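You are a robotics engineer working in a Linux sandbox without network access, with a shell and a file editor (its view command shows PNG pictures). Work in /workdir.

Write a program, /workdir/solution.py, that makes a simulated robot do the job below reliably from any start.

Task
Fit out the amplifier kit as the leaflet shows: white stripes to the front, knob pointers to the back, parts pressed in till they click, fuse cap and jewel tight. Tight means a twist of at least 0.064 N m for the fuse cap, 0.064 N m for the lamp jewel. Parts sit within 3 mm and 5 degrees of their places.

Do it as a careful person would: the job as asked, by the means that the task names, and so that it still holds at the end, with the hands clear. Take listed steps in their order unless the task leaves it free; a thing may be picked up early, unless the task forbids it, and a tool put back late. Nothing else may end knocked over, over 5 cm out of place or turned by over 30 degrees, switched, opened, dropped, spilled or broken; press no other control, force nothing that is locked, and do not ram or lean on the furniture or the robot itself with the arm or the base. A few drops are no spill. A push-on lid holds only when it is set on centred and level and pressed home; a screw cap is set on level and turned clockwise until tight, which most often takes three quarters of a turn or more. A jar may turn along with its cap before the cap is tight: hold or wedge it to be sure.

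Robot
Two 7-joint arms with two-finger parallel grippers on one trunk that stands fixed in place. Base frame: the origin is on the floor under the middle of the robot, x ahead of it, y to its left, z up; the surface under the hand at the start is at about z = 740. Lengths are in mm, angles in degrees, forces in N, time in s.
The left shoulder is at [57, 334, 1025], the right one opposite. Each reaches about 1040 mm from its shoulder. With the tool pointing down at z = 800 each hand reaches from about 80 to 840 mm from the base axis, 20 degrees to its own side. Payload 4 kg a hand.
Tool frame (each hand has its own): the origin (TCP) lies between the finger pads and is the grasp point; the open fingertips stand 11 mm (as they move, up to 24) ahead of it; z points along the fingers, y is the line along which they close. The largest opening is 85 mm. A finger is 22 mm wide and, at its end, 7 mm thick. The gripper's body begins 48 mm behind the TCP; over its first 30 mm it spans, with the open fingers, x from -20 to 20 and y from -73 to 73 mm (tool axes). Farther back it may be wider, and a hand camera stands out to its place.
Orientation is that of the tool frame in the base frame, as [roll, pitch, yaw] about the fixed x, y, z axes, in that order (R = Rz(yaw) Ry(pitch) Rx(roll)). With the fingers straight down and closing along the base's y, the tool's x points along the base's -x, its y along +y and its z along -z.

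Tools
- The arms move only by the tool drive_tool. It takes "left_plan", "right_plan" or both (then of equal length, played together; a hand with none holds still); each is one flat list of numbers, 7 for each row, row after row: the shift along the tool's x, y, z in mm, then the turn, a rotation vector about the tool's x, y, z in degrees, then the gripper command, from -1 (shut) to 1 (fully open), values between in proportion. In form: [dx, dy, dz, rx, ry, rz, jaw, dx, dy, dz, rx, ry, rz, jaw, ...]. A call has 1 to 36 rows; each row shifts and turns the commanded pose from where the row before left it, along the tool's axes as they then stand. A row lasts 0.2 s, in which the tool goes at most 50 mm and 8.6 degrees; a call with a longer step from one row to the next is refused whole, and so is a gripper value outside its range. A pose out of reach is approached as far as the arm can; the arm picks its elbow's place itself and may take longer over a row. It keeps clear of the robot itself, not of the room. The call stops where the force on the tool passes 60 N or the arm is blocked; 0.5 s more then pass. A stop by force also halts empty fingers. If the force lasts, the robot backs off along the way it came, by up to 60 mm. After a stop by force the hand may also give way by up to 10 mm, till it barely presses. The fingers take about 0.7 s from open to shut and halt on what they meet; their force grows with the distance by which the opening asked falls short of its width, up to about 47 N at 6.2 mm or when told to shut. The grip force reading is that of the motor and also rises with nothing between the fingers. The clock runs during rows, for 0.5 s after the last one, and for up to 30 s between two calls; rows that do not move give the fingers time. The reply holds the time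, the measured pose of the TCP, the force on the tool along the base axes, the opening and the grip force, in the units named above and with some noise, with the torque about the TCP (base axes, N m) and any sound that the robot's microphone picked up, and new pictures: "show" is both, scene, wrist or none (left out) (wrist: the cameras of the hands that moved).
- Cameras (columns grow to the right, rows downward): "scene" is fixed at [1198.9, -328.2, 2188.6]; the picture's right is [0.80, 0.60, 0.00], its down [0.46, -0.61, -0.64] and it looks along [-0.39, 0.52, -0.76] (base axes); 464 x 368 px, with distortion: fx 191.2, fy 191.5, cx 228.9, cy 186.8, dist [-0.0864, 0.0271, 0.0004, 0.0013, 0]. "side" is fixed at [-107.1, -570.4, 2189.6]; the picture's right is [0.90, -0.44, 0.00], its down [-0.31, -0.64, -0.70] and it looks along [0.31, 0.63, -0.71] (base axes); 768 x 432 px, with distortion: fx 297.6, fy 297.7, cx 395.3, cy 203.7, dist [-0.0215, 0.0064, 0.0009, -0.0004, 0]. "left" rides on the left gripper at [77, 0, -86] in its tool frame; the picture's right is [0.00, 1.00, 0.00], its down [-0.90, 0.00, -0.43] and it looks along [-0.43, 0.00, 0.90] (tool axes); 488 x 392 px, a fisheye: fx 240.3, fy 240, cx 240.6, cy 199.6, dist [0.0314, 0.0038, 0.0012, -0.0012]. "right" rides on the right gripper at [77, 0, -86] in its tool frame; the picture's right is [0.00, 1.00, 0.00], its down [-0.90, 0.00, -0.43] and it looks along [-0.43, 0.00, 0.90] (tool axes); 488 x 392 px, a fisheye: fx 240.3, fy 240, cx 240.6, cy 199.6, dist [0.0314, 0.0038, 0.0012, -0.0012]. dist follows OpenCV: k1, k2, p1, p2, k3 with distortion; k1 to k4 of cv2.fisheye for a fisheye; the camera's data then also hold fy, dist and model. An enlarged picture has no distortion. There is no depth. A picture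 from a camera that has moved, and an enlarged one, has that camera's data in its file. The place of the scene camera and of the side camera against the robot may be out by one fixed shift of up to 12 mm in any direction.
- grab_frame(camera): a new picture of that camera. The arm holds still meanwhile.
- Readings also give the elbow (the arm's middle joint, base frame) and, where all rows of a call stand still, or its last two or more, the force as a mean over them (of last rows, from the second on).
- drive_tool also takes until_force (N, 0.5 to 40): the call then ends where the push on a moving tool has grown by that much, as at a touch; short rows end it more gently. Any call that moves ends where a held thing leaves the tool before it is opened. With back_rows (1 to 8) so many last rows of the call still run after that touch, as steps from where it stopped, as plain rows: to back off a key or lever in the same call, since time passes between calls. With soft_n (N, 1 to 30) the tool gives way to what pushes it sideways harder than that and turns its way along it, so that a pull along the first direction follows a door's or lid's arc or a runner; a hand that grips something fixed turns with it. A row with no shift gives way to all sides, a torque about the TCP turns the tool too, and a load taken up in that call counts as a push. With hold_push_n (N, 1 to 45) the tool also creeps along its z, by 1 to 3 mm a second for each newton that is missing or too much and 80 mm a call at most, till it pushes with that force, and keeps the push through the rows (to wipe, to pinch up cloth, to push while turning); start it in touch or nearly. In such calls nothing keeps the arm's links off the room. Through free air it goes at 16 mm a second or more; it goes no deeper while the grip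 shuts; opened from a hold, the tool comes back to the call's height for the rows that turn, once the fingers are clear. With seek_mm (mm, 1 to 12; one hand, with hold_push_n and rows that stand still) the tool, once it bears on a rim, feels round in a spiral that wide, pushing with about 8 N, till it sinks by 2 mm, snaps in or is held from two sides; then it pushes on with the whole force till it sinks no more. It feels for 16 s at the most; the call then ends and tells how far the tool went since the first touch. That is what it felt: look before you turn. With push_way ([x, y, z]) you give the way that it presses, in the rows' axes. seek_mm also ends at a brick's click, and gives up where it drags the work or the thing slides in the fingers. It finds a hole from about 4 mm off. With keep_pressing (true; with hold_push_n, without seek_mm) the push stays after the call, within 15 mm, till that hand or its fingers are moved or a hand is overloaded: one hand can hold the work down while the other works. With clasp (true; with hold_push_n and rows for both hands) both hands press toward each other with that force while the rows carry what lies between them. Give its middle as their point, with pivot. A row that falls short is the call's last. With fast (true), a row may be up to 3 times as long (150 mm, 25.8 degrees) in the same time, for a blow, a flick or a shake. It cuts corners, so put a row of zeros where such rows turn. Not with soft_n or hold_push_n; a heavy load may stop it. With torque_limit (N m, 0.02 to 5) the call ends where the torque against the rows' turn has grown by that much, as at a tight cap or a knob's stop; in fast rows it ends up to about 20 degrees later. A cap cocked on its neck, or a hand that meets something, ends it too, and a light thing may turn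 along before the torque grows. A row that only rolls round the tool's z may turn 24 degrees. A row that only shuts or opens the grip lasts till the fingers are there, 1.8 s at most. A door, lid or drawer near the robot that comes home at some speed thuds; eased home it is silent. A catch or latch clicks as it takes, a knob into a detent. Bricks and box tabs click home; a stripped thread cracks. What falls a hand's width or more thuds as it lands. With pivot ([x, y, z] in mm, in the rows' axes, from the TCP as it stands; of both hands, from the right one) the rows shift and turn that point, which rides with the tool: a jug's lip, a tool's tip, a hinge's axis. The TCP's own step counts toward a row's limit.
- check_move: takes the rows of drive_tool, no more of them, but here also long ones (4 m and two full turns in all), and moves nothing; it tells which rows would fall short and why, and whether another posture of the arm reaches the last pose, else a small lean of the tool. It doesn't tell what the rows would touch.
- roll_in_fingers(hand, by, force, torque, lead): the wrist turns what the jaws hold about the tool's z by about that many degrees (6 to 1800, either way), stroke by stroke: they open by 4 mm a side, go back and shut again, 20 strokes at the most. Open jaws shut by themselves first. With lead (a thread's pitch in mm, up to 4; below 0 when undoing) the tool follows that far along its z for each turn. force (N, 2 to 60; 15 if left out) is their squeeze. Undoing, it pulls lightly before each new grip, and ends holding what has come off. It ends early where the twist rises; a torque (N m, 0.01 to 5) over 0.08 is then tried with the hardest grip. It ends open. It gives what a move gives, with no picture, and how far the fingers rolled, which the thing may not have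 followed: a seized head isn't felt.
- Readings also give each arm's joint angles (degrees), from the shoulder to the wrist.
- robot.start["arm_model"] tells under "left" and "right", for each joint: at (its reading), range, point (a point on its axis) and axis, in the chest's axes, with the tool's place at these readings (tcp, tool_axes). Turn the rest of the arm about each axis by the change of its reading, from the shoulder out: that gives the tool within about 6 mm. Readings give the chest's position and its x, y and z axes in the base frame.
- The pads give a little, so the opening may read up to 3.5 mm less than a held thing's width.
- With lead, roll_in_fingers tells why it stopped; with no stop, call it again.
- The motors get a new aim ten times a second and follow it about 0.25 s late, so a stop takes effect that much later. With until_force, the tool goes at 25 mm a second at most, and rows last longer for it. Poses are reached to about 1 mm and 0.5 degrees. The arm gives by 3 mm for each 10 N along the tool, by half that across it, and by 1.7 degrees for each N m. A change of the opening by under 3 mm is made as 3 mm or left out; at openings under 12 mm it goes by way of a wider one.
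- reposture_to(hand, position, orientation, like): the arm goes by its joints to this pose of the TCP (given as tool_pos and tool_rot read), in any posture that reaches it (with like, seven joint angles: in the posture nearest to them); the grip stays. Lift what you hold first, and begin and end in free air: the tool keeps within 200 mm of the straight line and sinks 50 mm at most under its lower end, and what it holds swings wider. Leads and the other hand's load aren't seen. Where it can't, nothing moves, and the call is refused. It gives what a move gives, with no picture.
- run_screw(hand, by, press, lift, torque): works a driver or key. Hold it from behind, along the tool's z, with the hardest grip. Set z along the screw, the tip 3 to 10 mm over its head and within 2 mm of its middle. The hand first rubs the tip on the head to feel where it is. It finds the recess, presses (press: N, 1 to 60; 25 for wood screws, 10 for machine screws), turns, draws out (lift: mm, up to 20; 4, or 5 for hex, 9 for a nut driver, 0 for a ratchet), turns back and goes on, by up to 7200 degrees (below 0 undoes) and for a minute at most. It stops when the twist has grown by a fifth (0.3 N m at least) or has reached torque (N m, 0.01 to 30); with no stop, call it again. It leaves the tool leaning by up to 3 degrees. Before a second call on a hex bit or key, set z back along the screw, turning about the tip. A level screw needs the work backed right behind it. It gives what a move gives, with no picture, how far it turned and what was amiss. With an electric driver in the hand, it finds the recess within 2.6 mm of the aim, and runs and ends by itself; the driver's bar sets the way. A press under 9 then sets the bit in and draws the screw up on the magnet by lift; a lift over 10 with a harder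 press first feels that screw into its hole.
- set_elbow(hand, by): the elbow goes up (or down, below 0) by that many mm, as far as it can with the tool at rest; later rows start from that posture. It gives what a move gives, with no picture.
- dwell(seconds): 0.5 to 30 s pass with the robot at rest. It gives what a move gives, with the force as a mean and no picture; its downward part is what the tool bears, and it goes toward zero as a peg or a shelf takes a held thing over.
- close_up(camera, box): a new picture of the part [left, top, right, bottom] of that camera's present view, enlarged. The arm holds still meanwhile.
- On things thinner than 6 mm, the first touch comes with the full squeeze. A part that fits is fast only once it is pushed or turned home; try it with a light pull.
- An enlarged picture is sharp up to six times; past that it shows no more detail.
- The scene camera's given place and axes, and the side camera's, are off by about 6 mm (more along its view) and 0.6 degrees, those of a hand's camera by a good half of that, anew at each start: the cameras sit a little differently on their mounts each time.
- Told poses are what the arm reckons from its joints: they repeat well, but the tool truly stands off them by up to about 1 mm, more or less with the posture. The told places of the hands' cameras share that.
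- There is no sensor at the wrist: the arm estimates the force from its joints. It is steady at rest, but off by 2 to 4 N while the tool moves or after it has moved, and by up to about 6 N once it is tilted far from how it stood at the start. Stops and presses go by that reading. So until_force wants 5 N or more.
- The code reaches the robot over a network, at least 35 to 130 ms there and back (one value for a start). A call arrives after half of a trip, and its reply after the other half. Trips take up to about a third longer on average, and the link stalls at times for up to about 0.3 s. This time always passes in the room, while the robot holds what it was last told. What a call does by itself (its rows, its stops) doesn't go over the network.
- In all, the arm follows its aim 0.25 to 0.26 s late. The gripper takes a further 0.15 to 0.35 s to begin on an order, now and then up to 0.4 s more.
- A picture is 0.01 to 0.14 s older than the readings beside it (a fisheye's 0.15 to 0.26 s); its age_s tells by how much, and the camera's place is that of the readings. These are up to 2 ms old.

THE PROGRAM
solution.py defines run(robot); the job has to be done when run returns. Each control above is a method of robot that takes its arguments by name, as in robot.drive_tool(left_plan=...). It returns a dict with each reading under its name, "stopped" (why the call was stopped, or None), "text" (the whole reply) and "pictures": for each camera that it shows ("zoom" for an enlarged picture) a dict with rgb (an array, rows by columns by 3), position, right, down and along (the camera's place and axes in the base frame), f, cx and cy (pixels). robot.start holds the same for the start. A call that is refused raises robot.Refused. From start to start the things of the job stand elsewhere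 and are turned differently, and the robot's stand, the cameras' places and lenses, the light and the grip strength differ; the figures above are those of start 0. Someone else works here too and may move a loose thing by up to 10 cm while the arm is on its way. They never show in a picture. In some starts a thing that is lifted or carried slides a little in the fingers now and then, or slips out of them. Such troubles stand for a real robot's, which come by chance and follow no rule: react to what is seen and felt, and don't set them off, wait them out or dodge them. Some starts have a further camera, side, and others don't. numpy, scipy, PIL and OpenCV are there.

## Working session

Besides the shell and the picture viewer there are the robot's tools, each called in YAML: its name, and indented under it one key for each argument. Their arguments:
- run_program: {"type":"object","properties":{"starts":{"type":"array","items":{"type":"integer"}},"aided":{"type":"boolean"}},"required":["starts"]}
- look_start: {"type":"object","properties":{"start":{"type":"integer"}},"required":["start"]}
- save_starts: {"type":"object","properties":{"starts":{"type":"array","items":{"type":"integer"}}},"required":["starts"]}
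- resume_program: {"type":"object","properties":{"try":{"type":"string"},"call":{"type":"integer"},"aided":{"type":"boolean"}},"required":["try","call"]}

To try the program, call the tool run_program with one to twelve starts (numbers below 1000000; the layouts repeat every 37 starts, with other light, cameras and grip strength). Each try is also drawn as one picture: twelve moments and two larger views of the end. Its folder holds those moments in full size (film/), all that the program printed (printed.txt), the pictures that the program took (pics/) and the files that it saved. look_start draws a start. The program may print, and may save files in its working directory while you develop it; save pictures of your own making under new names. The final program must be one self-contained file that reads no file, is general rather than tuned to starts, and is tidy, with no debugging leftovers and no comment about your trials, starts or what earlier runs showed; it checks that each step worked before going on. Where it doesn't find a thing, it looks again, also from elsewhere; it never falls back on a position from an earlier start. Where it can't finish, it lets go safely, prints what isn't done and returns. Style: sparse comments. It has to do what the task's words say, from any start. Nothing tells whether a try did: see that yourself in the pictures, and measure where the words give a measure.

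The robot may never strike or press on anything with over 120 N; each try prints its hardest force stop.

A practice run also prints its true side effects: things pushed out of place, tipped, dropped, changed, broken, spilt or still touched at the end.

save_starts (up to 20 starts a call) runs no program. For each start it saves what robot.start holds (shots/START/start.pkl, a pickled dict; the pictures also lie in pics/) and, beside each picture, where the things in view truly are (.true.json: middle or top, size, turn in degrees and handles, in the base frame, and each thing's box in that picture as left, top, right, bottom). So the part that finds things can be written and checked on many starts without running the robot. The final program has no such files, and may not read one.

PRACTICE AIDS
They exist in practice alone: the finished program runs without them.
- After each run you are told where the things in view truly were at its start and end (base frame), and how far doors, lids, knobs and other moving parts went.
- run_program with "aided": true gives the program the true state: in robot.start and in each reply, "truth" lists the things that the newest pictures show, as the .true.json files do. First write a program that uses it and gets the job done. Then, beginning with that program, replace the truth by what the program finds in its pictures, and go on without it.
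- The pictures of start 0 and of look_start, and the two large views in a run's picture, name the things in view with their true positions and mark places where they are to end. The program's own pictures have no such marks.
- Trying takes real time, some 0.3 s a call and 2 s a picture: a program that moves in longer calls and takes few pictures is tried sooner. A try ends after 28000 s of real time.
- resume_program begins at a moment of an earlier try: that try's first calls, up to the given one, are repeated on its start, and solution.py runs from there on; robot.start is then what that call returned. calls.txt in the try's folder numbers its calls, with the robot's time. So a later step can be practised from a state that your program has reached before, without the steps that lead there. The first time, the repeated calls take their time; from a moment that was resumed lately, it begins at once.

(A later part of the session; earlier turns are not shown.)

```bash
cd /workdir; wc -l src/*.py; cat dev/build.sh; ls runs | tail -12; cat dev/h_log.py
```

```text
  116 src/a_base.py
  260 src/b_vision.py
  426 src/c_find.py
  328 src/d_arm.py
  181 src/e_plan.py
  229 src/f_eyes.py
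  372 src/g_job.py
 1912 total
#!/bin/bash
cd /workdir; cat src/[a-y]_*.py > dev/main.py
if [ "$1" == "final" ]; then cp dev/main.py solution.py; else cat dev/main.py ${1:+dev/$1} > solution.py; fi
035_start20
035_start5
035_start9
036_start14
037_start10
037_start11
037_start12
037_start16
037_start17
037_start3
037_start5
037_start8

import pickle, time, traceback, functools, resource
np.set_printoptions(precision=2, suppress=True, linewidth=250)
NM={'rectifier valve':'rectifier','output valve':'output','plug-in capacitor':'capacitor','preamp valve':'preamp','valve shield':'shield','mains fuse':'fuse','control knob':'knob','fuse cap':'cap','lamp jewel':'jewel'}
class D: limit=6000; said=0; most=10; calls=0; truth=[]; job=None; f=None; ev=None; t=0; t0=time.time(); views=[]
def L(*a):
    if D.f is None: D.f=open('log.txt','w')
    print(f'{D.calls:4d} {D.t:6.1f}',*a,file=D.f,flush=True)
def EV(kind,**k):
    if D.ev is None: D.ev=open('events.pkl','wb')
    pickle.dump(dict(kind=kind,call=D.calls,truth=D.truth,**k),D.ev); D.ev.flush()
def ppack(p): return None if p is None else (p.name,p.foot,p.axis,p.mark,p.home,p.fast,p.score,p.failures)
def bpack(b): return dict(parts=[ppack(p) for p in b.parts],frames=[f and (f.origin,f.yaw) for f in (b.chassis,b.block,b.tray,b.stand)],back=b.back)
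class Proxy:
    def __init__(s,r): s.r=r; s.start=r.start; s.Refused=r.Refused
    def __getattr__(s,n):
        def call(**k):
            if time.time()-D.t0>D.limit or D.said>D.most: raise SystemExit('watchdog')
            D.calls+=1; r=getattr(s.r,n)(**k); D.t=r.get('t',D.t)
            if n=='close_up': D.truth=r.get('truth',[])
            if 'crack' in str(r.get('heard')) or 'thud' in str(r.get('heard')): L('!!!!',r.get('heard'))
            if n!='drive_tool' and r.get('heard'): L('   heard',n,r.get('heard'))
            if n=='reposture_to': L('   reposture',k['hand'],np.array(k['position']))
            if n=='drive_tool' and (r['stopped'] or r.get('heard') or 'hold_push_n' in k):
                h='left' if 'left_plan' in k else 'right'
                L('   drive',*[f'{a[:5]}={b}' for a,b in k.items() if 'plan' not in a and a!='push_way'],np.array(r[h+'_tool_pos']),'F',np.array(r[h+'_wrist_force']),'w',r[h+'_grip_width'],r.get('heard') or '',(r['stopped'] or '').split(': ')[-1][:45])
            return r
        return call
def near(p):
    c=[(np.linalg.norm(np.array(t['centre'])-p.middle),i) for i,t in enumerate(D.truth) if NM.get(t['name'])==p.name]
    return D.truth[min(c)[1]] if c and min(c)[0]<25 else None
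def vs(p,R=np.eye(3)):
    t=near(p)
    if not t: return 'no truth'
    m='' if p.mark is None or not p.kind.keyed or not p.upright else f" dyaw {wrap(bearing(p.mark)-t['yaw']+90):.0f}"
    return f"err {np.round((p.middle-t['centre'])@R,1)} tilt {t['tilt']}/{np.degrees(np.arccos(np.clip(p.axis[2],-1,1))):.0f}{m}"
def after(cls,name):
    def deco(g):
        f=getattr(cls,name)
        @functools.wraps(f)
        def w(*a,**k):
            n=len(D.views); r=f(*a,**k); g(r,D.views[n:],*a,**k); return r
        setattr(cls,name,w)
    return deco
_shoot=Hand.shoot
def shoot(self,box):
    v=_shoot(self,box); D.views.append(dict(call=D.calls,hand=self.index,fix=self.camera.fix.copy(),cast=self.camera.cast.copy(),p=self.p,R=self.R,w=self.width)); return v
Hand.shoot=shoot
def log(self,*a): L(*a)
Job.log=log
def before(cls,name):
    def deco(g):
        f=getattr(cls,name)
        @functools.wraps(f)
        def w(*a,**k):
            g(*a,**k); return f(*a,**k)
        setattr(cls,name,w)
    return deco
def state(st,*a): EV('state',misses=[h.misses for h in st.hands],astray=st.astray,**bpack(st.bench))
for n in ('fetch','inspect','reseat','screw'): before(Job,n)(state)
@after(Station,'survey')
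def _(r,V,st):
    b=st.bench; L('survey',*[f'{f.origin[:2].round()}{f.yaw:.0f}' for f in (b.chassis,b.block,b.tray)],'missing',b.missing(),' '.join(f"{p.name[:3]}{'' if p.upright else '_L'}:{p.score:.2f}" for p in b.parts),'back',round(b.back),round(time.time()-D.t0))
    EV('survey',views=V,fixes=[(h.camera.fix,h.camera.cast) for h in st.hands],**bpack(b))
@after(Station,'examine')
def _(r,V,st,p): L(' examine',p.name,f'{p.score:.2f}->{r.score:.2f}',r.middle.round(1),r.axis,vs(r)); EV('examine',views=V,guess=ppack(p),part=ppack(r),score=r.score)
@before(Station,'search')
def _(st,views,*a): EV('search',views=D.views[-len(views):],args=a,**bpack(st.bench)); L(' search',st.bench.missing(),len(views))
@after(Station,'find_mark')
def _(r,V,st,p): L(' mark',p.name,p.home and p.home[1:],len(V),vs(p),'' if p.mark is None or not p.home else f'wanted {st.turn_wanted(p):.1f}'); EV('mark',views=V,part=ppack(p))
@after(Station,'check_chassis')
def _(r,V,st): L(' chassis',r,st.bench.chassis)
@after(Station,'check_board')
def _(r,V,st,n): L(' board',n,r,getattr(st.bench,n)); EV('board',views=V,name=n,**bpack(st.bench))
def leg(st,l):
    L('DRAG' if l.dragged else 'LEG',l.part.name,l.part.middle.round(),'LR'[l.hand],l.hold[:3],'spin',l.spin,f'cost {l.cost:.0f}',l.goal.home or f'stop {l.goal.foot.round()} {l.goal.axis}',round(time.time()-D.t0)); EV('leg',part=ppack(l.part),goal=ppack(l.goal),**bpack(st.bench))
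before(Job,'carry')(leg); before(Job,'drag')(leg)
@before(Job,'reseat')
def _(st,p): L('RESEAT',p.home,p.fast)
@before(Job,'screw')
def _(st,p): L('SCREW',p.home)
_rf=Job.reach_for
def rf(st,h,p,hold,spin):
    global fitted
    f0=fitted
    def f(part,views,*a):
        fit=f0(part,views,*a); L('  reach',part.name,f'{fit.score:.2f}','moved',np.round(fit.middle-part.middle,1),vs(fit)); EV('reach',views=D.views[-1:],part=ppack(part),fit=ppack(fit),score=fit.score); return fit
    fitted=f
    try: return _rf(st,h,p,hold,spin)
    finally: fitted=f0
Job.reach_for=rf
@after(Job,'take')
def _(r,V,st,h,p,*a): L('  took w',h.width)
_ch=Job.check_hold
def ch(st,h):
    was=replace(h.held); n=len(D.views); _ch(st,h)
    if len(D.views)>n: L('  hold w',h.width,'was',vs(was.moved(h.p,h.R),h.R),'| turned',round(wrap(bearing(h.carried.mark)-bearing(was.moved(h.p,h.R).mark)),1)); EV('hold',views=D.views[-1:],held=ppack(was),now=ppack(h.held))
Job.check_hold=ch
_aim=Job.aim
def aim(st,h,g):
    n=len(h.misses); r=_aim(st,h,g); L('  aim',(r.foot-g.foot)[:2],'fresh',len(h.misses)-n,vs(h.carried,h.R)); EV('aim',views=D.views[-1:],goal=ppack(g),held=ppack(h.held)); return r
Job.aim=aim
_si=Job.set_in
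def si(st,h,g,*a):
    was=replace(h.held); r=_si(st,h,g,*a); L('  set_in',r,'off',(was.moved(h.p,h.R).foot-g.foot).round(1)); return r
Job.set_in=si
@before(Job,'recover')
def _(st): L('RECOVER')
_print=print
def print(*a,**k):
    if 'file' not in k: L('SAID',*a); D.said+=1
    _print(*a,**k)
@after(Job,'advance')
def _(r,V,st,place):
    if st.is_done(place): L('DONE',place)
    if st.shaken: L('SHAKEN',[p.home for p in st.shaken])
_run=run
def run(robot):
    try: _run(Proxy(robot))
    except BaseException: L(traceback.format_exc()); _print(traceback.format_exc()[-200:])
    L('end',round(time.time()-D.t0),'cpu',round(time.process_time()),'MB',resource.getrusage(resource.RUSAGE_SELF).ru_maxrss//1000)
```

```bash
cd /workdir; cat src/g_job.py
```

```text
# ---------------------------------------------------------------- the job

class Job(Station):
    def __init__(self, robot):
        super().__init__(robot)
        self.astray = {}            # where parts that have gone were last seen, by name
        self.source = None          # the held part as it was before it was taken
        self.reseated = Counter()

    def work(self):
        """Goes through the places in the leaflet's order, and back to any that comes undone."""
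        steps, troubles = Counter(), Counter()
        while places := [place for place in PLACES if self.is_due(place) and steps[place] < 40 and troubles[place] < 7]:
            place = places[0]
            steps[place] += 1
            try:
                self.advance(place)
            except (Trouble, self.robot.Refused) as trouble:
                print(f'{place[0]}: {trouble}')
                troubles[place] += 1
                with suppress(Trouble, self.robot.Refused):
                    self.recover()
                if place[0] == 'shield' and not self.bench.at(place):    # it may have turned its valve
                    self.bench.at(('preamp', *place[1:])).mark = None
            for part in self.shaken:
                if not self.is_covered(part):
                    part.fast, part.mark = False, None
            self.shaken = []

    def is_covered(self, part):
        return any(self.bench.at((cover, *part.home[1:])) for cover in COVERS if COVERS[cover] == part.name)

    def is_done(self, place):
        part = self.bench.at(place)
        if not (part and part.score and part.fast) or part.kind.keyed and part.mark is None:
            return False
        return abs(self.turn_wanted(part)) < (3 if self.reseated[place] < 3 else 4.5)

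    def is_due(self, place):
        name, x, y = place
        return not self.is_done(place) and (name not in COVERS or self.is_done((COVERS[name], x, y)))

    def advance(self, place):
        part = self.bench.at(place)
        if not part:
            self.fetch(self.bench.target(place))
        elif not part.score or part.kind.keyed and part.mark is None:
            self.inspect(part)
        elif part.name in SCREWED:
            self.screw(part)
        elif part.name in PRESSED:
            self.reseat(part)
        else:
            part.fast = True

    def turn_wanted(self, part):
        return wrap(self.bench.chassis.yaw - 90 - bearing(part.mark)) if part.kind.keyed else 0

    def inspect(self, part):
        """Looks at a part whose pose is in doubt or whose mark is not known."""
        if part.score:
            self.find_mark(part)
            if part.mark is None:
                self.doubt(part, 'its mark is not to be seen')
            return
        seen = self.examine(part)
        self.bench.parts.remove(part)
        self.bench.admit([seen], 0.85 if np.linalg.norm(seen.middle - part.middle) > 5 else 0.42 if part.home else 0.55)
        if seen not in self.bench.parts:
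            self.astray[part.name] = part.middle

    def doubt(self, part, why, *failures):
        part.score, part.failures = 0, part.failures + failures
        raise Trouble(why)

    def fetch(self, target):
        """Does the next thing that brings a loose part nearer to the target."""
        bench, name = self.bench, target.name
        loose = [part for part in bench.parts if part.name == name and not part.home]
        unsure = [part for part in bench.parts if not part.score and not part.home]
        unsure += [part for part in loose if part.upright and part.kind.keyed and part.mark is None]
        if unsure:
            return self.inspect(unsure[0])
        if self.astray:
            return self.look_for(*self.astray.popitem())
        if not loose:
            self.look_for(name, (bench.block if target.kind.plug else bench.tray).origin)
            if not any(part.name == name and not part.home for part in bench.parts):
                raise Trouble('none is to be seen')
            return None
        leg = cheapest(plan_leg(bench, part, target) for part in loose if part.upright)
        for part in sorted(loose, key=lambda part: not in_the_open(bench, part)):
            if leg.cost > 8 * REGRIP and not part.upright:
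                leg = cheapest([leg, plan_leg(bench, part, target)])
        for part in loose:
            if leg.cost > 10 * REGRIP:
                leg = cheapest([leg, replace(room := plan_room(bench, part), cost=room.cost + 8 * REGRIP)])
        if not leg.part:
            self.doubt(loose[0], 'no grip reaches it')
        return self.drag(leg) if leg.dragged else self.carry(leg)

    def hover(self, hand, p, R):
        """Goes to just above the pose, clear of everything."""
        self.go(hand, p + UP * headroom(hand.shape, p[None], R[None], self.bench.obstacles(), 16), R)

    def reach_for(self, hand, part, hold, spin):
        """Brings the open fingers down round the part, after a last look at it."""
        def pose():
            return tuple(x[0, 0] for x in tool_poses(part, hold[None], [spin]))
        hand.opening = part.kind.width + PLAY
        try:
            self.hover(hand, *pose())
        except Trouble as trouble:
            self.doubt(part, str(trouble), pose())
        fit = fitted(part, [hand.look(part.middle, part.kind.length + 40)], (0.5, 0.25))
        if fit.score > 0.42:
            part.foot, part.axis = (part.foot + fit.foot) / 2, unit(part.axis + fit.axis)
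        elif not part.home:
            self.doubt(part, 'it is not where it was', pose())
        p, R = pose()
        entry = p - R[:, 2] * (0 if part.upright else hold[1] + 6)
        hand.settle(np.r_[entry[:2], hand.p[2]], R)
        stopped = hand.drive(hand.rows([(entry, R), (p, R)]), 2, until_force=8)
        if stopped and np.linalg.norm(hand.p - p) < 12:
            hand.move(p, R, 3, until_force=8)
        if np.linalg.norm(hand.p - p) > 3:
            self.doubt(part, 'the fingers met something on the way down', pose())

    def take(self, hand, part, hold, spin):
        self.reach_for(hand, part, hold, spin)
        held = part.moved(-hand.p @ hand.R, hand.R.T)
        hand.grip(0)
        if not hand.closed_on(part):
            self.doubt(part, f'the fingers closed to {hand.width} mm', (hand.p, hand.R))
        hand.held = replace(held, foot=held.foot * (1, 0, 1), axis=unit(held.axis * (1, 0, 1)))
        self.bench.parts.remove(part)
        self.source = part

    def release(self, hand, part):
        """Leaves the part where it is."""
        self.bench.parts.append(part)
        hand.held = None
        hand.grip(max(hand.width, part.kind.width) + PLAY)
        hand.rise(self.bench.obstacles())

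    def carry(self, leg):
        hand = self.hands[leg.hand]
        self.take(hand, leg.part, leg.hold, leg.spin)
        self.source.failures += ((hand.p, hand.R),)
        self.put(hand, leg.goal)

    def drag(self, leg):
        """Slides a lying part a little way, between fingers that only just close on it."""
        hand, part, shift = self.hands[leg.hand], leg.part, leg.goal.foot - leg.part.foot
        self.reach_for(hand, part, leg.hold, leg.spin)
        hand.grip(part.kind.width - 2.5)
        start = hand.p
        hand.move(start + shift + 0.5 * UP, stride=5, until_force=12)
        self.bench.parts.remove(part)
        self.release(hand, replace(part, foot=part.foot + (hand.p - start) * (1, 1, 0), score=0,
                                   failures=part.failures + ((start, hand.R),)))
        self.check_near(part.middle)

    def check_hold(self, hand):
        """Follows the held part's mark, where the camera sees it, in case it has turned in the fingers."""
        part = hand.carried
        if not hand.closed_on(part):
            raise Trouble('it slipped out of the fingers')
        if part.kind.keyed and part.upright and self.source.upright:
            mark = clear_mark(part, [hand.look(part.middle, part.kind.length + 40)], 22)
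            if mark is not None and mark @ part.mark > 0.9:
                hand.held.mark = mark @ hand.R

    def aim(self, hand, goal):
        """The goal, corrected by where this hand's camera sees, and saw, the sockets and dials round it."""
        fresh = self.note_misses(hand, hand.look(goal.foot, 240))
        if not hand.misses:
            return goal
        points, misses = np.array(hand.misses).transpose(1, 0, 2)
        weights = 0.8 ** np.arange(len(points))[::-1] / (1 + (np.linalg.norm(points - goal.foot, axis=1) / 60) ** 2)
        weights[:len(points) - fresh] *= 0.3
        return replace(goal, foot=goal.foot + weights @ misses / weights.sum() + hand.drift * (goal.name == 'shield'))

    def put(self, hand, goal):
        """Carries the held part to the goal, sets it in, and presses it home if that is its place."""
        self.hover(hand, *hand.pose_for(goal))
        height, self.clicked = hand.p[2], False
        for spiral in (3, 6, 10):
            self.check_hold(hand)
            aimed = self.aim(hand, goal) if goal.home else goal
            p, R = hand.pose_for(aimed)
            hand.settle(np.r_[p[:2], height], R)
            if self.set_in(hand, aimed, min(spiral, goal.kind.radius)):
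                break
            hand.settle(np.r_[hand.p[:2], height], R, 10)
        else:
            raise Trouble('it does not go in')
        if goal.home and goal.name in PRESSED:
            self.press(hand, goal)
        else:
            in_hole = goal.upright and (goal.kind.plug or goal.name == 'fuse')
            self.release(hand, replace(goal, mark=None, fast=bool(goal.home) and goal.name == 'fuse',
                                       score=float(in_hole or bool(goal.home))))

    def set_in(self, hand, goal, spiral):
        """Lets the held part down into its place, feeling round if it catches; tells whether it got there."""
        def gap():
            return hand.carried.foot[2] - goal.foot[2]

        def is_in():
            return self.clicked or gap() < 0.6 * depth or has_sunk(first, gap(), depth)
        p, R = hand.pose_for(goal)
        depth = self.bench.depth(goal)
        hand.touch_down(p + (depth + 5) * UP, R, 45)
        hand.touch_down(p - 15 * UP, R, 2.5)
        if not hand.closed_on(goal):
            raise Trouble('it slipped out of the fingers')
        first = gap()
        if first > depth + 0.45 * goal.kind.length + 4:
            return False
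        if goal.name == 'shield' and depth:
            found = hand.peck(p, R, depth)
        else:
            centred = goal.name != 'fuse'    # the fuse is as low beside its holder as in it
            for _ in range(3 * bool(depth)):
                before = gap()
                if centred and is_in():
                    break
                centred = hand.seek(spiral) or goal.name != 'fuse'
                if before - gap() < 2:
                    break
            found = not depth or centred and is_in()
        low = gap()
        if found or not hand.lift_off(depth + 6):
            hand.held.foot = hand.held.foot + (1 - gap()) * UP @ hand.R
            return True
        if goal.name != 'shield':    # if the rim is that much higher, the part has slid in the fingers and was in
            beside = p + (3 if goal.name in SCREWED else 5) * R[:, 1]
            hand.move(np.r_[beside[:2], hand.p[2]], R)
            hand.touch_down(beside, R, 2.5)
            if has_sunk(gap(), low, depth):
                hand.held.foot = hand.held.foot + (1 - low) * UP @ hand.R
        return False

    def press(self, hand, goal):
        """Turns the held part, which stands in its place, till its mark is true, and presses it till it clicks."""
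        self.check_hold(hand)
        part = hand.carried
        if abs(self.turn_wanted(part)) > 1:
            R = rot(UP, self.turn_wanted(part))
            hand.move(part.foot + R @ (hand.p - part.foot), R @ hand.R)
        for force in (25, 35, 45, 45):
            if not self.clicked:
                hand.push(force)
        if not self.clicked:
            hand.drive([np.r_[-2.5 * UP @ hand.R, 0, 0, 0]] * 3, 2)
        hand.push(5)
        goal = replace(goal, mark=None)
        if not self.clicked or self.shaken and goal.name in COVERS:
            why = 'the valve under it has come loose' if self.clicked else 'it does not click'
            self.pull(hand, replace(goal, fast=True))
            raise Trouble(why)
        self.release(hand, goal)
        goal.fast = self.clicked

    def reseat(self, part):
        """Draws a part that is loose or turned off its seat, and puts it in anew."""
        index, hold, spin, _ = plan_strokes(self.bench, part, [10], facing=True)
        hand = self.hands[index]
        self.reseated[part.home] += 1
        self.take(hand, part, hold, spin - 5)
        self.pull(hand, replace(part, fast=True))
        self.source = replace(stops_for(self.bench, part, part.foot)[0], mark=part.frame[:, 0])
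        self.put(hand, self.bench.target(part.home))

    def pull(self, hand, part):
        """Draws the held part off its seat, or else leaves it there."""
        start, resting, hand.pulling = hand.p, hand.reading('wrist_force')[2], True
        for _ in range(10):
            hand.drive([np.r_[2 * UP @ hand.R, 0, 0, 0]] * 2, 3)
            lift, free = hand.p[2] - start[2], resting - hand.reading('wrist_force')[2] < 7
            self.log('  pull', hand.p - start, hand.reading('wrist_force'), round(resting, 1))
            if lift > (6 if free else 14):
                break
        hand.pulling = False
        if not free:
            hand.move(start, stride=4)
            hand.push(5)
            self.release(hand, replace(part, mark=None))
            raise Trouble('it does not come off')

    def screw(self, part):
        """Turns the part clockwise, stroke by stroke, till the fingers slip on it."""
        index, hold, spin, sweep = plan_strokes(self.bench, part, (20, 30, 45, 60, 90, 120))
        hand = self.hands[index]
        self.reach_for(hand, part, hold, spin)
        poses = list(zip(*(x[0] for x in tool_poses(part, hold[None], np.linspace(spin, spin - sweep, 7)))))

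        def stroke(poses, readings):
            total, step = 0, 6 // readings
            for k in range(0, 6, step):
                hand.pass_through(poses[k + 1:k + step + 1] if hold[0] else [poses[k + step]], 0, poses[k])
                lever = np.cross(hand.p - part.foot, hand.reading('wrist_force')) / 1000
                total += (hand.reading('wrist_torque') + lever)[2]
            return total / readings
        tight = 0
        for _ in range(int(2200 / sweep)):
            hand.grip(0)
            if not hand.closed_on(part):
                self.doubt(part, f'the fingers closed to {hand.width} mm')
            readings = 6 if tight else 2
            torque = stroke(poses, readings)
            hand.grip(part.kind.width + PLAY)
            torque -= stroke(poses[::-1], readings)
            self.log('stroke', part.name, _ * sweep, sweep, hold[0], readings, round(torque, 2))
            tight = tight + 1 if torque > 0.15 else 0
            if tight == 3:
                part.fast = True
                return
        self.doubt(part, 'it does not come tight')

    def let_go(self):
        """Puts back what a hand still holds, or else sets it down on the mat, and draws the open hands up."""
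        for hand in self.hands:
            with suppress(Trouble, self.robot.Refused):
                if hand.opening == 0:
                    hand.drive([], 4)
                if hand.held and hand.closed_on(hand.held):
                    self.put(hand, self.source)
                    self.bench.parts[-1].mark = None
            with suppress(Trouble, self.robot.Refused):
                if hand.held and hand.closed_on(hand.held):
                    spot = free_spots(self.bench, None, np.r_[430, 300 * hand.side, TABLE], 1)[0]
                    self.hover(hand, hand.p + spot - hand.carried.middle, hand.R)
            with suppress(Trouble, self.robot.Refused):
                if hand.held and hand.closed_on(hand.held):
                    hand.touch_down(hand.p - 250 * UP, hand.R, 45)
                    self.release(hand, replace(hand.carried, mark=None, score=0, fast=False))
                elif hand.held:
                    self.astray[hand.held.name] = hand.carried.middle
                if hand.opening == 0:
                    hand.held = None
                    hand.grip(hand.width + PLAY)
                hand.rise(self.bench.obstacles())

    def recover(self):
        points = [hand.p for hand in self.hands if hand.held or hand.p[2] < 940]
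        self.let_go()
        for point in points:
            self.check_near(point)

    def log(self, *args):
        pass


def run(robot):
    job = Job(robot)
    try:
        job.survey()
        job.work()
    except (Trouble, robot.Refused) as trouble:
        print(trouble)
    finally:
        job.let_go()
        for hand in job.hands:
            with suppress(Trouble, robot.Refused):
                job.park(hand)
    for name, x, y in PLACES:
        if not job.is_done((name, x, y)):
            print(f'Not done: the {name} at {x}, {y} mm on the chassis')
```

```bash
cd /workdir; cat src/a_base.py src/d_arm.py
```

```text
"""Fits out the amplifier kit: finds the parts with the hand cameras and seats them in the leaflet's order."""
from collections import Counter
from contextlib import suppress
from dataclasses import dataclass, replace
from functools import cached_property, lru_cache
from itertools import product

import cv2
import numpy as np
from scipy.optimize import least_squares
from scipy.spatial.transform import Rotation
from scipy.stats import theilslopes

UP = np.array([0., 0., 1.])
TABLE, TRAY_FLOOR, TRAY_RIM, BLOCK_TOP, STAND_TOP, DECK, SOCKET_TOP = 740., 746., 750., 757.5, 762., 796., 811.
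BOARD, PITCH, RIM, SPIGOT = 100., 66., 6., 12.
HALVES = dict(chassis=np.array([200., 100.]), block=BOARD, tray=BOARD)


@dataclass
class Kind:
    """A part as a solid of revolution, with heights counted from its lower end."""
    walls: list         # (from height, radius, to height, radius, colour)
    face: tuple         # colour of the top, its dome's height and radius, radius of a ring on it
    clear: float        # how well its outline agrees with a clear picture of it
    grips: tuple        # heights at which it can be held, the best first
    width: float        # between the fingers
    lowest: float       # height that a fingertip has to stay above
    rim: float          # height at which its lower end meets its place
    seat: float         # height of its lower end when home
    count: int = 1
    plug: bool = False
    keyed: bool = False

    @property
    def length(self):
        return self.walls[-1][2] + self.face[1]

    @property
    def short(self):
        return self.length < 40

    @property
    def radius(self):
        return max(max(w[1], w[3]) for w in self.walls)

    @property
    def rest(self):
        """Lying on a level surface: the height of its middle, and the slope of its axis."""
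        middle, points = self.length / 2, [w[k:k + 2] for w in self.walls for k in (0, 2)]
        return max((r0 + (r1 - r0) * (middle - z0) / (z1 - z0), (r1 - r0) / (z1 - z0))
                   for (z0, r0), (z1, r1) in product(points, points) if z0 < middle < z1)


KINDS = {
    'rectifier': Kind([(12, 16, 37.5, 16, 'orange'), (37.5, 14.5, 67, 21.5, 'glass'), (67, 21.5, 84, 14.5, 'glass'),
                       (84, 14.5, 94, 14.5, 'glass')],
                      ('metal', 10, 14.2, 0), 0.47, (68, 75, 60, 30), 43, 40, 811, 797.8, 1, True, True),
    'output': Kind([(12, 16, 37.5, 16, 'black'), (37.5, 18.5, 89, 18.5, 'glass')],
                   ('metal', 9.5, 18, 0), 0.36, (70, 82, 55, 42), 37, 40, 811, 797.8, 2, True, True),
    'capacitor': Kind([(12, 16.5, 24, 16.5, 'black'), (24, 16.5, 74, 16.5, 'green')],
                      ('metal', 0, 0, 13), 0.45, (55, 66, 42, 30), 33, 26, 811, 797.8, 2, True, True),
    'preamp': Kind([(12, 14.5, 31.5, 14.5, 'red'), (31.5, 13.5, 63, 13.5, 'glass')],
                   ('metal', 9, 13, 0), 0.45, (50, 59, 42, 30), 27, 33, 811, 797.8, 4, True, True),
    'shield': Kind([(0, 18.5, 80, 18.5, 'metal')], ('metal', 0, 0, 8), 0.5, (64, 72, 48, 32, 18), 37, 30, 811, 796, 4),
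    'fuse': Kind([(0, 3.15, 6, 3.15, 'metal'), (6, 3, 26, 3, 'glass'), (26, 3.15, 32, 2.9, 'metal')],
                 ('metal', 0, 0, 0), 0.35, (27,), 6.3, 17.5, 812, 796),
    'cap': Kind([(0, 11.5, 35.5, 11.5, 'black')], ('black', 0, 0, 0), 0.45, (27, 18), 23, 12, 812, 799),
    'jewel': Kind([(0, 12, 14, 12, None)], ('red', 6, 9.5, 0), 0.6, (10,), 24, 1.5, 803, 799),
    'knob': Kind([(0, 13, 3, 13, 'cream'), (3, 9.7, 18, 9.7, 'cream')],
                 ('cream', 0, 0, 0), 0.55, (13,), 19.3, 3.8, 810, 798, 4, keyed=True),
}

# Places in the chassis frame (x along it, y to its back), grouped as the leaflet's steps.
STEPS = [
    [('rectifier', -72, 64), ('output', 0, 64), ('output', 72, 64)],
    [('capacitor', -160, -8), ('capacitor', 160, -8)],
    [('preamp', x, -4) for x in (-90, -30, 30, 90)],
    [('shield', x, -4) for x in (-90, -30, 30, 90)],
    [('fuse', -162, -70)],
    [('cap', -162, -70), ('jewel', 162, -70)],
    [('knob', x, -66) for x in (-90, -30, 30, 90)],
]
PLACES = [place for step in STEPS for place in step]
PRESSED, SCREWED = ('rectifier', 'output', 'capacitor', 'preamp', 'shield', 'knob'), ('cap', 'jewel')
COVERS = {'shield': 'preamp', 'cap': 'fuse'}
SOCKETS = np.array([place[1:] for step in STEPS[:3] for place in step], float)


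def rot(axis, degrees):
    return Rotation.from_rotvec(np.multiply.outer(degrees, axis), degrees=True).as_matrix()


def unit(v):
    return v / (np.linalg.norm(v, axis=-1, keepdims=True) + 1e-9)


def heading(degrees):
    a = np.radians(degrees)
    return np.stack([np.cos(a), np.sin(a), 0 * a], -1)


def bearing(v):
    return np.degrees(np.arctan2(v[..., 1], v[..., 0]))


def wrap(degrees):
    return (degrees + 180) % 360 - 180


def grid(*axes):
    return np.stack(np.meshgrid(*axes, indexing='ij'), -1).reshape(-1, len(axes)).astype(float)


def ramp(x, zero, one):
    return np.clip((x - zero) / (one - zero), 0, 1)


# ---------------------------------------------------------------- the arms

SHOULDER, UPPER_ARM, FOREARM, WRIST, REACH = np.array([60., 332., 1025.]), 420.8, 314.4, 309.5, 728.
JOINT_LIMITS = np.array([175, 126, 175, 145, 175, 117, 175])
SLIDE = 18.    # room left under a held part, which may slide in the fingers
CAMERA, ACROSS, DOWN = np.array([77., 0., -86.]), np.array([0., 1., 0.]), np.diag([1., -1., -1.])


def attitude(yaw, lean):
    """The tool pointing down with its camera toward `yaw`, then leant by a level rotation vector."""
    return Rotation.from_rotvec(lean, degrees=True).as_matrix() @ rot(UP, yaw) @ DOWN


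def yaw_and_lean(R):
    lean = unit(np.cross(-UP, R[:, 2])) * np.degrees(np.arccos(np.clip(-R[2, 2], -1, 1)))
    return bearing(rot(lean, -1) @ R[:, 0]), lean


def joints(side, p, R, swivel=30.):
    """Joint angles for tool poses, and how far the wrist is from the shoulder."""
    mirror = np.array([1., side, 1.])
    R = R * mirror[:, None] * mirror
    to_wrist = p * mirror - WRIST * R[:, :, 2] - SHOULDER
    far = np.linalg.norm(to_wrist, axis=1)
    u, length = unit(to_wrist), np.clip(far, 120, 734)[:, None]
    v = unit(UP - u * u[:, 2:])
    k = (UPPER_ARM ** 2 - FOREARM ** 2 + length ** 2) / (2 * length)
    elbow = k * u + np.sqrt(UPPER_ARM ** 2 - k ** 2) * (heading(swivel)[0] * v + heading(swivel)[1] * np.cross(v, u))
    q, frame = [], np.eye(3)
    for link in (unit(elbow), unit(length * u - elbow), R[:, :, 2]):
        local = (link[:, None] @ frame)[:, 0]
        q += [bearing(local), np.degrees(np.arccos(np.clip(local[:, 2], -1, 1)))]
        frame = frame @ rot(UP, q[-2]) @ rot(ACROSS, q[-1])
    return np.stack([-q[0], *q[1:], bearing((-R[:, None, :, 0] @ frame)[:, 0])], 1), far


def penalty(x, least, enough):
    return np.where(x < least, np.inf, ramp(x, enough, least) ** 2)


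def strain(side, p, R):
    """The cost of holding tool poses: infinite out of reach, small well within it."""
    q, far = joints(side, p, R)
    room = (JOINT_LIMITS - abs(q)).min(1)
    return (8 * penalty(REACH - far, 0, 30) + 15 * penalty(room, 6, 25) + 15 * penalty(far, 300, 400)
            + 15 * penalty(q[:, 5], 12, 30))


def within_reach(side, p, R):
    """The poses, drawn level toward the shoulder where they are too far from it."""
    to_wrist = p - WRIST * R[:, :, 2] - SHOULDER * (1, side, 1)
    spare = np.sqrt(np.maximum(REACH ** 2 - to_wrist[:, 2] ** 2, 1)) - np.hypot(*to_wrist.T[:2])
    return p + np.minimum(spare, 0)[:, None] * unit(to_wrist * (1, 1, 0))


def fingertip(width):
    return np.interp(width, (0, 20, 40, 60, 85), (24, 24.2, 22.9, 19, 11))


def hand_shape(width, play=0.):
    """The gripper, opened by `play` beyond that width, as balls (x, y, z, radius) in the tool frame."""
    h, tip = (width + play) / 2, fingertip(width)
    finger = np.vstack([
        grid(np.linspace(-11, 11, 5), (h, h + 7), [tip], [0]), grid((-11, 11), (h, h + 7), tip - np.r_[6, 13, 24], [0]),
        grid((-7, 0, 7), [h + 13], tip - np.r_[7, 20, 33], [0]), grid((-7, 7), (h + 10, h + 23), [tip - 46], [7.5]),
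        grid((-12, 12), [h / 2 + 6], [-42], [7]), grid((-7, 7), [h / 2 + 40], [-45], [8]),
        grid((-13, 13), (10, 22), [-55], [7]), grid((-8, 8), (12, 34, 56), [-68], [13]),
        [(-40, 9, -92, 14), (58, 25, -150, 28)]])
    body = np.vstack([grid([0], [0], np.arange(-125, -350, -45), [48]), [(86, 0, -98, 21), (55, 0, -105, 20)]])
    return np.vstack([finger, finger * (1, -1, 1, 1), body])


def distances(balls, p, R, obstacles, margin):
    """For each obstacle near the balls at those poses: their distances beside it and above it, and their radii."""
    x, y, z = (p[:, :, None] + R @ balls[:, :3].T).astype(np.float32).transpose(1, 0, 2)
    size = balls[:, 3].astype(np.float32)
    low, bounds = (z - size).min(0), np.array([(x - size).min(), (y - size).min(), (x + size).max(), (y + size).max()])
    for cx, cy, yaw, hx, hy, radius, top in np.asarray(obstacles, np.float32):
        near, reach = low < top + margin, np.hypot(hx, hy) + radius + margin
        if near.any() and bounds[0] - reach < cx < bounds[2] + reach and bounds[1] - reach < cy < bounds[3] + reach:
            c, s, _ = heading(yaw)
            u, v = x[:, near] - cx, y[:, near] - cy
            beside = np.hypot(np.maximum(abs(c * u + s * v) - hx, 0), np.maximum(abs(c * v - s * u) - hy, 0)) - radius
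            yield np.maximum(beside, 0), z[:, near] - top, size[near]


def crowding(balls, p, R, obstacles, least=1., enough=9.):
    """The cost of coming straight down to the poses: infinite where something is in the way."""
    cost = np.zeros(len(p))
    for beside, above, size in distances(balls, p, R, obstacles, enough):
        cost += penalty((np.hypot(beside, np.maximum(above, 0)) - size).min(1), least, enough) ** 2
    return 30 * cost


def headroom(balls, p, R, obstacles, margin):
    """How far the poses have to rise to pass over everything."""
    return max([0.] + [np.where(beside - size < margin, margin + size - above, 0).max()
                       for beside, above, size in distances(balls, p, R, obstacles, margin)])


def has_sunk(before, gap, depth):
    """Whether a part's heights over its seat show that it has gone from the rim to the bottom."""
    return 0.6 * depth < before - gap < depth + 2


class Trouble(Exception):
    """A step did not go as planned."""


class Hand:
    def __init__(self, job, index):
        self.job, self.robot, self.index = job, job.robot, index
        self.name, self.side = (('left', 1), ('right', -1))[index]
        self.lens, self.camera = self.robot.start['pictures'][self.name], Camera()
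        self.opening = float(self.reading('grip_width'))
        self.held = None            # the part between the fingers, in the tool frame
        self.pulling = False        # it is drawing that part off its seat
        self.drift = np.zeros(3)    # how far from its aim it felt the sockets with the shields
        self.misses = []            # (point, how far from it this hand's camera saw the landmark there)

    def reading(self, key):
        return np.array(self.job.reply[f'{self.name}_{key}'], float)

    @property
    def p(self):
        return self.reading('tool_pos')

    @property
    def R(self):
        return Rotation.from_euler('xyz', self.reading('tool_rot'), degrees=True).as_matrix()

    @property
    def width(self):
        return float(self.reading('grip_width'))

    @property
    def shape(self):
        balls = hand_shape(max(self.width, self.opening))
        if self.held:
            radius, length = self.held.kind.radius, self.held.kind.length
            centres = self.held.foot + np.linspace(0.6 * radius, length - 0.6 * radius, 8)[:, None] * self.held.axis
            centres = np.vstack([centres, centres[::7] + (0, 0, SLIDE)])
            balls = np.vstack([balls, np.c_[centres, np.full(10, radius)]])
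        return balls

    @property
    def carried(self):
        return self.held.moved(self.p, self.R)

    def distance(self, part):
        gaps = distances(self.shape, self.p[None], self.R[None], part.obstacles(), 1000)
        return min((np.hypot(beside, np.maximum(above, 0)) - size).min() for beside, above, size in gaps)

    def closed_on(self, part):
        return 2 * min(wall[1] for wall in part.kind.walls) - 3.5 < self.width < 2 * part.kind.radius + 2.5

    def pose_for(self, goal):
        """The tool pose that brings the held part there."""
        R = goal.frame @ self.held.frame.T
        return goal.foot - R @ self.held.foot, R

    def rows(self, poses, stride=45., swing=8., start=None):
        """Rows that lead from the start, or the present pose, through the poses."""
        (p, R), rows = start or (self.p, self.R), []
        for p1, R1 in poses:
            turn = Rotation.from_matrix(R.T @ R1).as_rotvec(degrees=True)
            roll = np.linalg.norm(np.r_[p1 - p, turn[:2]]) < 1e-6
            n = int(max(np.linalg.norm(p1 - p) / stride, np.linalg.norm(turn) / (23 if roll else swing))) + 1
            rows += [np.r_[(p1 - p) / n @ R @ rot(turn, i / n), turn / n] for i in range(n)]
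            p, R = p1, R1
        return rows

    def plan(self, rows):
        jaw = np.clip(self.opening / 42.5 - 1, -1, 1)
        return {f'{self.name}_plan': [round(float(x), 5) for row in rows for x in (*row, jaw)]}

    def drive(self, rows, still=0, **options):
        """Plays the rows; tells why they were cut short, if they were."""
        rows = list(rows) + [np.zeros(6)] * still
        for i in range(0, len(rows), 36):
            self.job.note(self.robot.drive_tool(**self.plan(rows[i:i + 36]), **options))
            if self.job.reply['stopped']:
                break
        return self.job.reply['stopped']

    def move(self, p, R=None, stride=45., still=2, **options):
        return self.drive(self.rows([(p, self.R if R is None else R)], stride), still, **options)

    def is_at(self, p, R, within):
        return np.linalg.norm(self.p - p) < within and np.linalg.norm(self.R - R) < 0.018 * within

    def settle(self, p, R, stride=45.):
        for _ in range(2):
            if self.move(p, R, stride):
                raise Trouble(f"the {self.name} hand was stopped: {self.job.reply['stopped']}")
            if self.is_at(p, R, 1.2):
                return
        if not self.is_at(p, R, 3):
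            raise Trouble(f'the {self.name} hand falls short of its pose')

    def grip(self, opening):
        self.opening = opening
        self.drive([], 2)

    def push(self, force, **options):
        """Presses straight down with that force; the push stays till a lighter one eases it."""
        return self.drive([], 8, hold_push_n=force, push_way=(-UP @ self.R).tolist(), **options)

    def seek(self, spiral):
        """Feels round under a light push; tells whether the held part sank or is held from two sides."""
        found = self.push(10, seek_mm=spiral)
        self.push(4)
        return 'two sides' in str(found) or self.job.clicked

    def touch_down(self, p, R, stride):
        return self.move(p, R, stride, 0, until_force=8)

    def peck(self, p, R, depth):
        """Sets the held shield down lightly, each time where its socket most likely is; tells whether it sank."""
        shifts = grid(*[np.arange(-4, 4.1, 0.25)] * 2, [0])
        odds, before = np.exp(-(shifts ** 2).sum(1) / 4), np.inf
        for _ in range(20):
            gap = self.p[2] - p[2]
            if gap < depth - 2 or has_sunk(before, gap, depth):
                self.drift += 0.7 * (self.p - p) * (1, 1, 0)
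                return True
            far, on_valve = np.linalg.norm((p + shifts - self.p)[:, :2], axis=1), gap > 1.8 * depth
            odds *= 0.02 + (ramp(far, 1.2, 2.6) if on_valve else ramp(far, 0, 1.1) * ramp(far, 3.2, 1.8))
            aim, before = p + shifts[odds.argmax()], gap
            self.drive(self.rows([(self.p + 23 * UP, self.R), (aim + (gap + 23) * UP, R)], 6), 1)
            self.touch_down(aim - 10 * UP, R, 2.5)
        return False

    def lift_off(self, height):
        """Raises the held part gently; tells whether it came."""
        start = self.p
        if self.move(start + height * UP, None, 2.5, 0, until_force=9) and self.p[2] < start[2] + 2.5:
            self.push(4)
            return False
        self.move(start + height * UP)
        return True

    def rise(self, obstacles):
        """Draws slowly straight up till the hand and its load are clear of everything."""
        for _ in range(3):
            p, R = self.p[None], self.R[None]
            lift = headroom(self.shape, p, R, obstacles, 16)
            line = within_reach(self.side, np.linspace(p[0], p[0] + lift * UP, int(lift / 15) + 2), R)
            if lift > 4:
                self.pass_through([(point, R[0]) for point in line[1:]])

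    def route(self, p, R, obstacles, margin):
        """The better of the two ways round to a pose, as level waypoints above everything."""
        (yaw0, lean0), (yaw1, lean1), routes = yaw_and_lean(self.R), yaw_and_lean(R), []
        short = wrap(yaw1 - yaw0)
        for turn in (short, short - np.copysign(360, short)):
            n = int(max(np.linalg.norm(p - self.p) / 44, np.hypot(turn, np.linalg.norm(lean1 - lean0)) / 7.8)) + 2
            t = np.linspace(0, 1, n)[:, None]
            ps, Rs = self.p + t * (p - self.p), attitude(yaw0 + t[:, 0] * turn, lean0 + t * (lean1 - lean0))
            ps[:, 2] = max(p[2], self.p[2])
            for _ in range(2):
                ps[:, 2] += headroom(self.shape, within_reach(self.side, ps, Rs), Rs, obstacles, margin)
            ps = within_reach(self.side, ps, Rs)
            q, _ = joints(self.side, ps, Rs)
            routes.append((1e3 * (abs(np.diff(q[:, 6])).max() > 180) + n + ps[0, 2] / 20, ps, Rs))
        return min(routes, key=lambda route: route[0])[1:]

    def travel(self, p, R, obstacles):
        """Up, across and straight down to the pose."""
        self.rise(obstacles)
        ps, Rs = self.route(p, R, obstacles, 22)
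        up, down = (np.linspace(a, (*a[:2], ps[0, 2]), int((ps[0, 2] - a[2]) / 45) + 2) for a in (self.p, p))
        up, down = ([(a, b) for a in within_reach(self.side, line, b[None])[1:]]
                    for line, b in ((up, self.R), (down[::-1], R)))
        poses = up + list(zip(ps, Rs)) + down[:-1] + [(p, R)]
        poses.insert(len(up) + len(ps), (ps[-1], R))
        if not self.can_follow(poses):
            self.pass_through(up)
            ps, _ = self.route(p, R, obstacles, 75)
            self.pass_through([(ps[0], self.R)])
            self.reposture(ps[-1], R)
            poses = [(ps[-1], R)] + down[:-1] + [(p, R)]
        self.pass_through(poses)
        if not self.is_at(p, R, 2):
            self.settle(p, R)

    def can_follow(self, poses):
        rows = self.rows(poses[::-len(poses) // 30][::-1], 4000, 180)
        return 'fall short' not in self.robot.check_move(**self.plan(rows))['text']

    def pass_through(self, poses, still=2, start=None):
        if self.drive(self.rows(poses, 49, 8.5, start), still):
            raise Trouble(f"the {self.name} hand was stopped: {self.job.reply['stopped']}")

    def reposture(self, p, R):
        like = joints(self.side, p[None], R[None])[0][0]
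        try:
            self.job.note(self.robot.reposture_to(
                hand=self.name, position=p.tolist(), like=like.tolist(),
                orientation=Rotation.from_matrix(R).as_euler('xyz', degrees=True).tolist()))
        except self.robot.Refused as refusal:
            raise Trouble(f'the {self.name} arm cannot get there: {refusal}')

    def pixel(self, points):
        """Where points of the tool frame lie in the hand camera's fisheye picture."""
        c = (points - CAMERA) @ np.array([[0, 1, 0], [-0.903, 0, -0.429], [-0.429, 0, 0.903]]).T
        angle = np.arctan2(np.hypot(c[..., 0], c[..., 1]), c[..., 2])[..., None]
        radius = self.lens['f'] * angle * (1 + self.lens['dist'][0] * angle ** 2)
        return (self.lens['cx'], self.lens['cy']) + radius * unit(c[..., :2])

    def shoot(self, box):
        rows, columns = self.lens['rgb'].shape[:2]
        box = np.clip(box, 0, (columns - 1, rows - 1) * 2).astype(int).tolist()
        return View(self.robot.close_up(camera=self.name, box=box)['pictures']['zoom'], self.camera)

    def look(self, point, size):
        """An enlarged picture of the space `size` mm across round the point."""
        local = (point - self.p) @ self.R
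        half = np.clip(self.lens['f'] * np.arctan(size / 2 / np.linalg.norm(local - CAMERA)), 40, 160)
        middle = np.clip(self.pixel(local), half, np.array(self.lens['rgb'].shape[1::-1]) - 1 - half)
        return self.shoot(np.r_[middle - half, middle + half])

    def look_wide(self):
        """An enlarged picture of all that the fingers leave free."""
        u, v = self.pixel(np.array([0, 0, fingertip(self.width) + 12]))
        return self.shoot((u - v / 2 - 10, 0, u + v / 2 + 10, v + 20))
```

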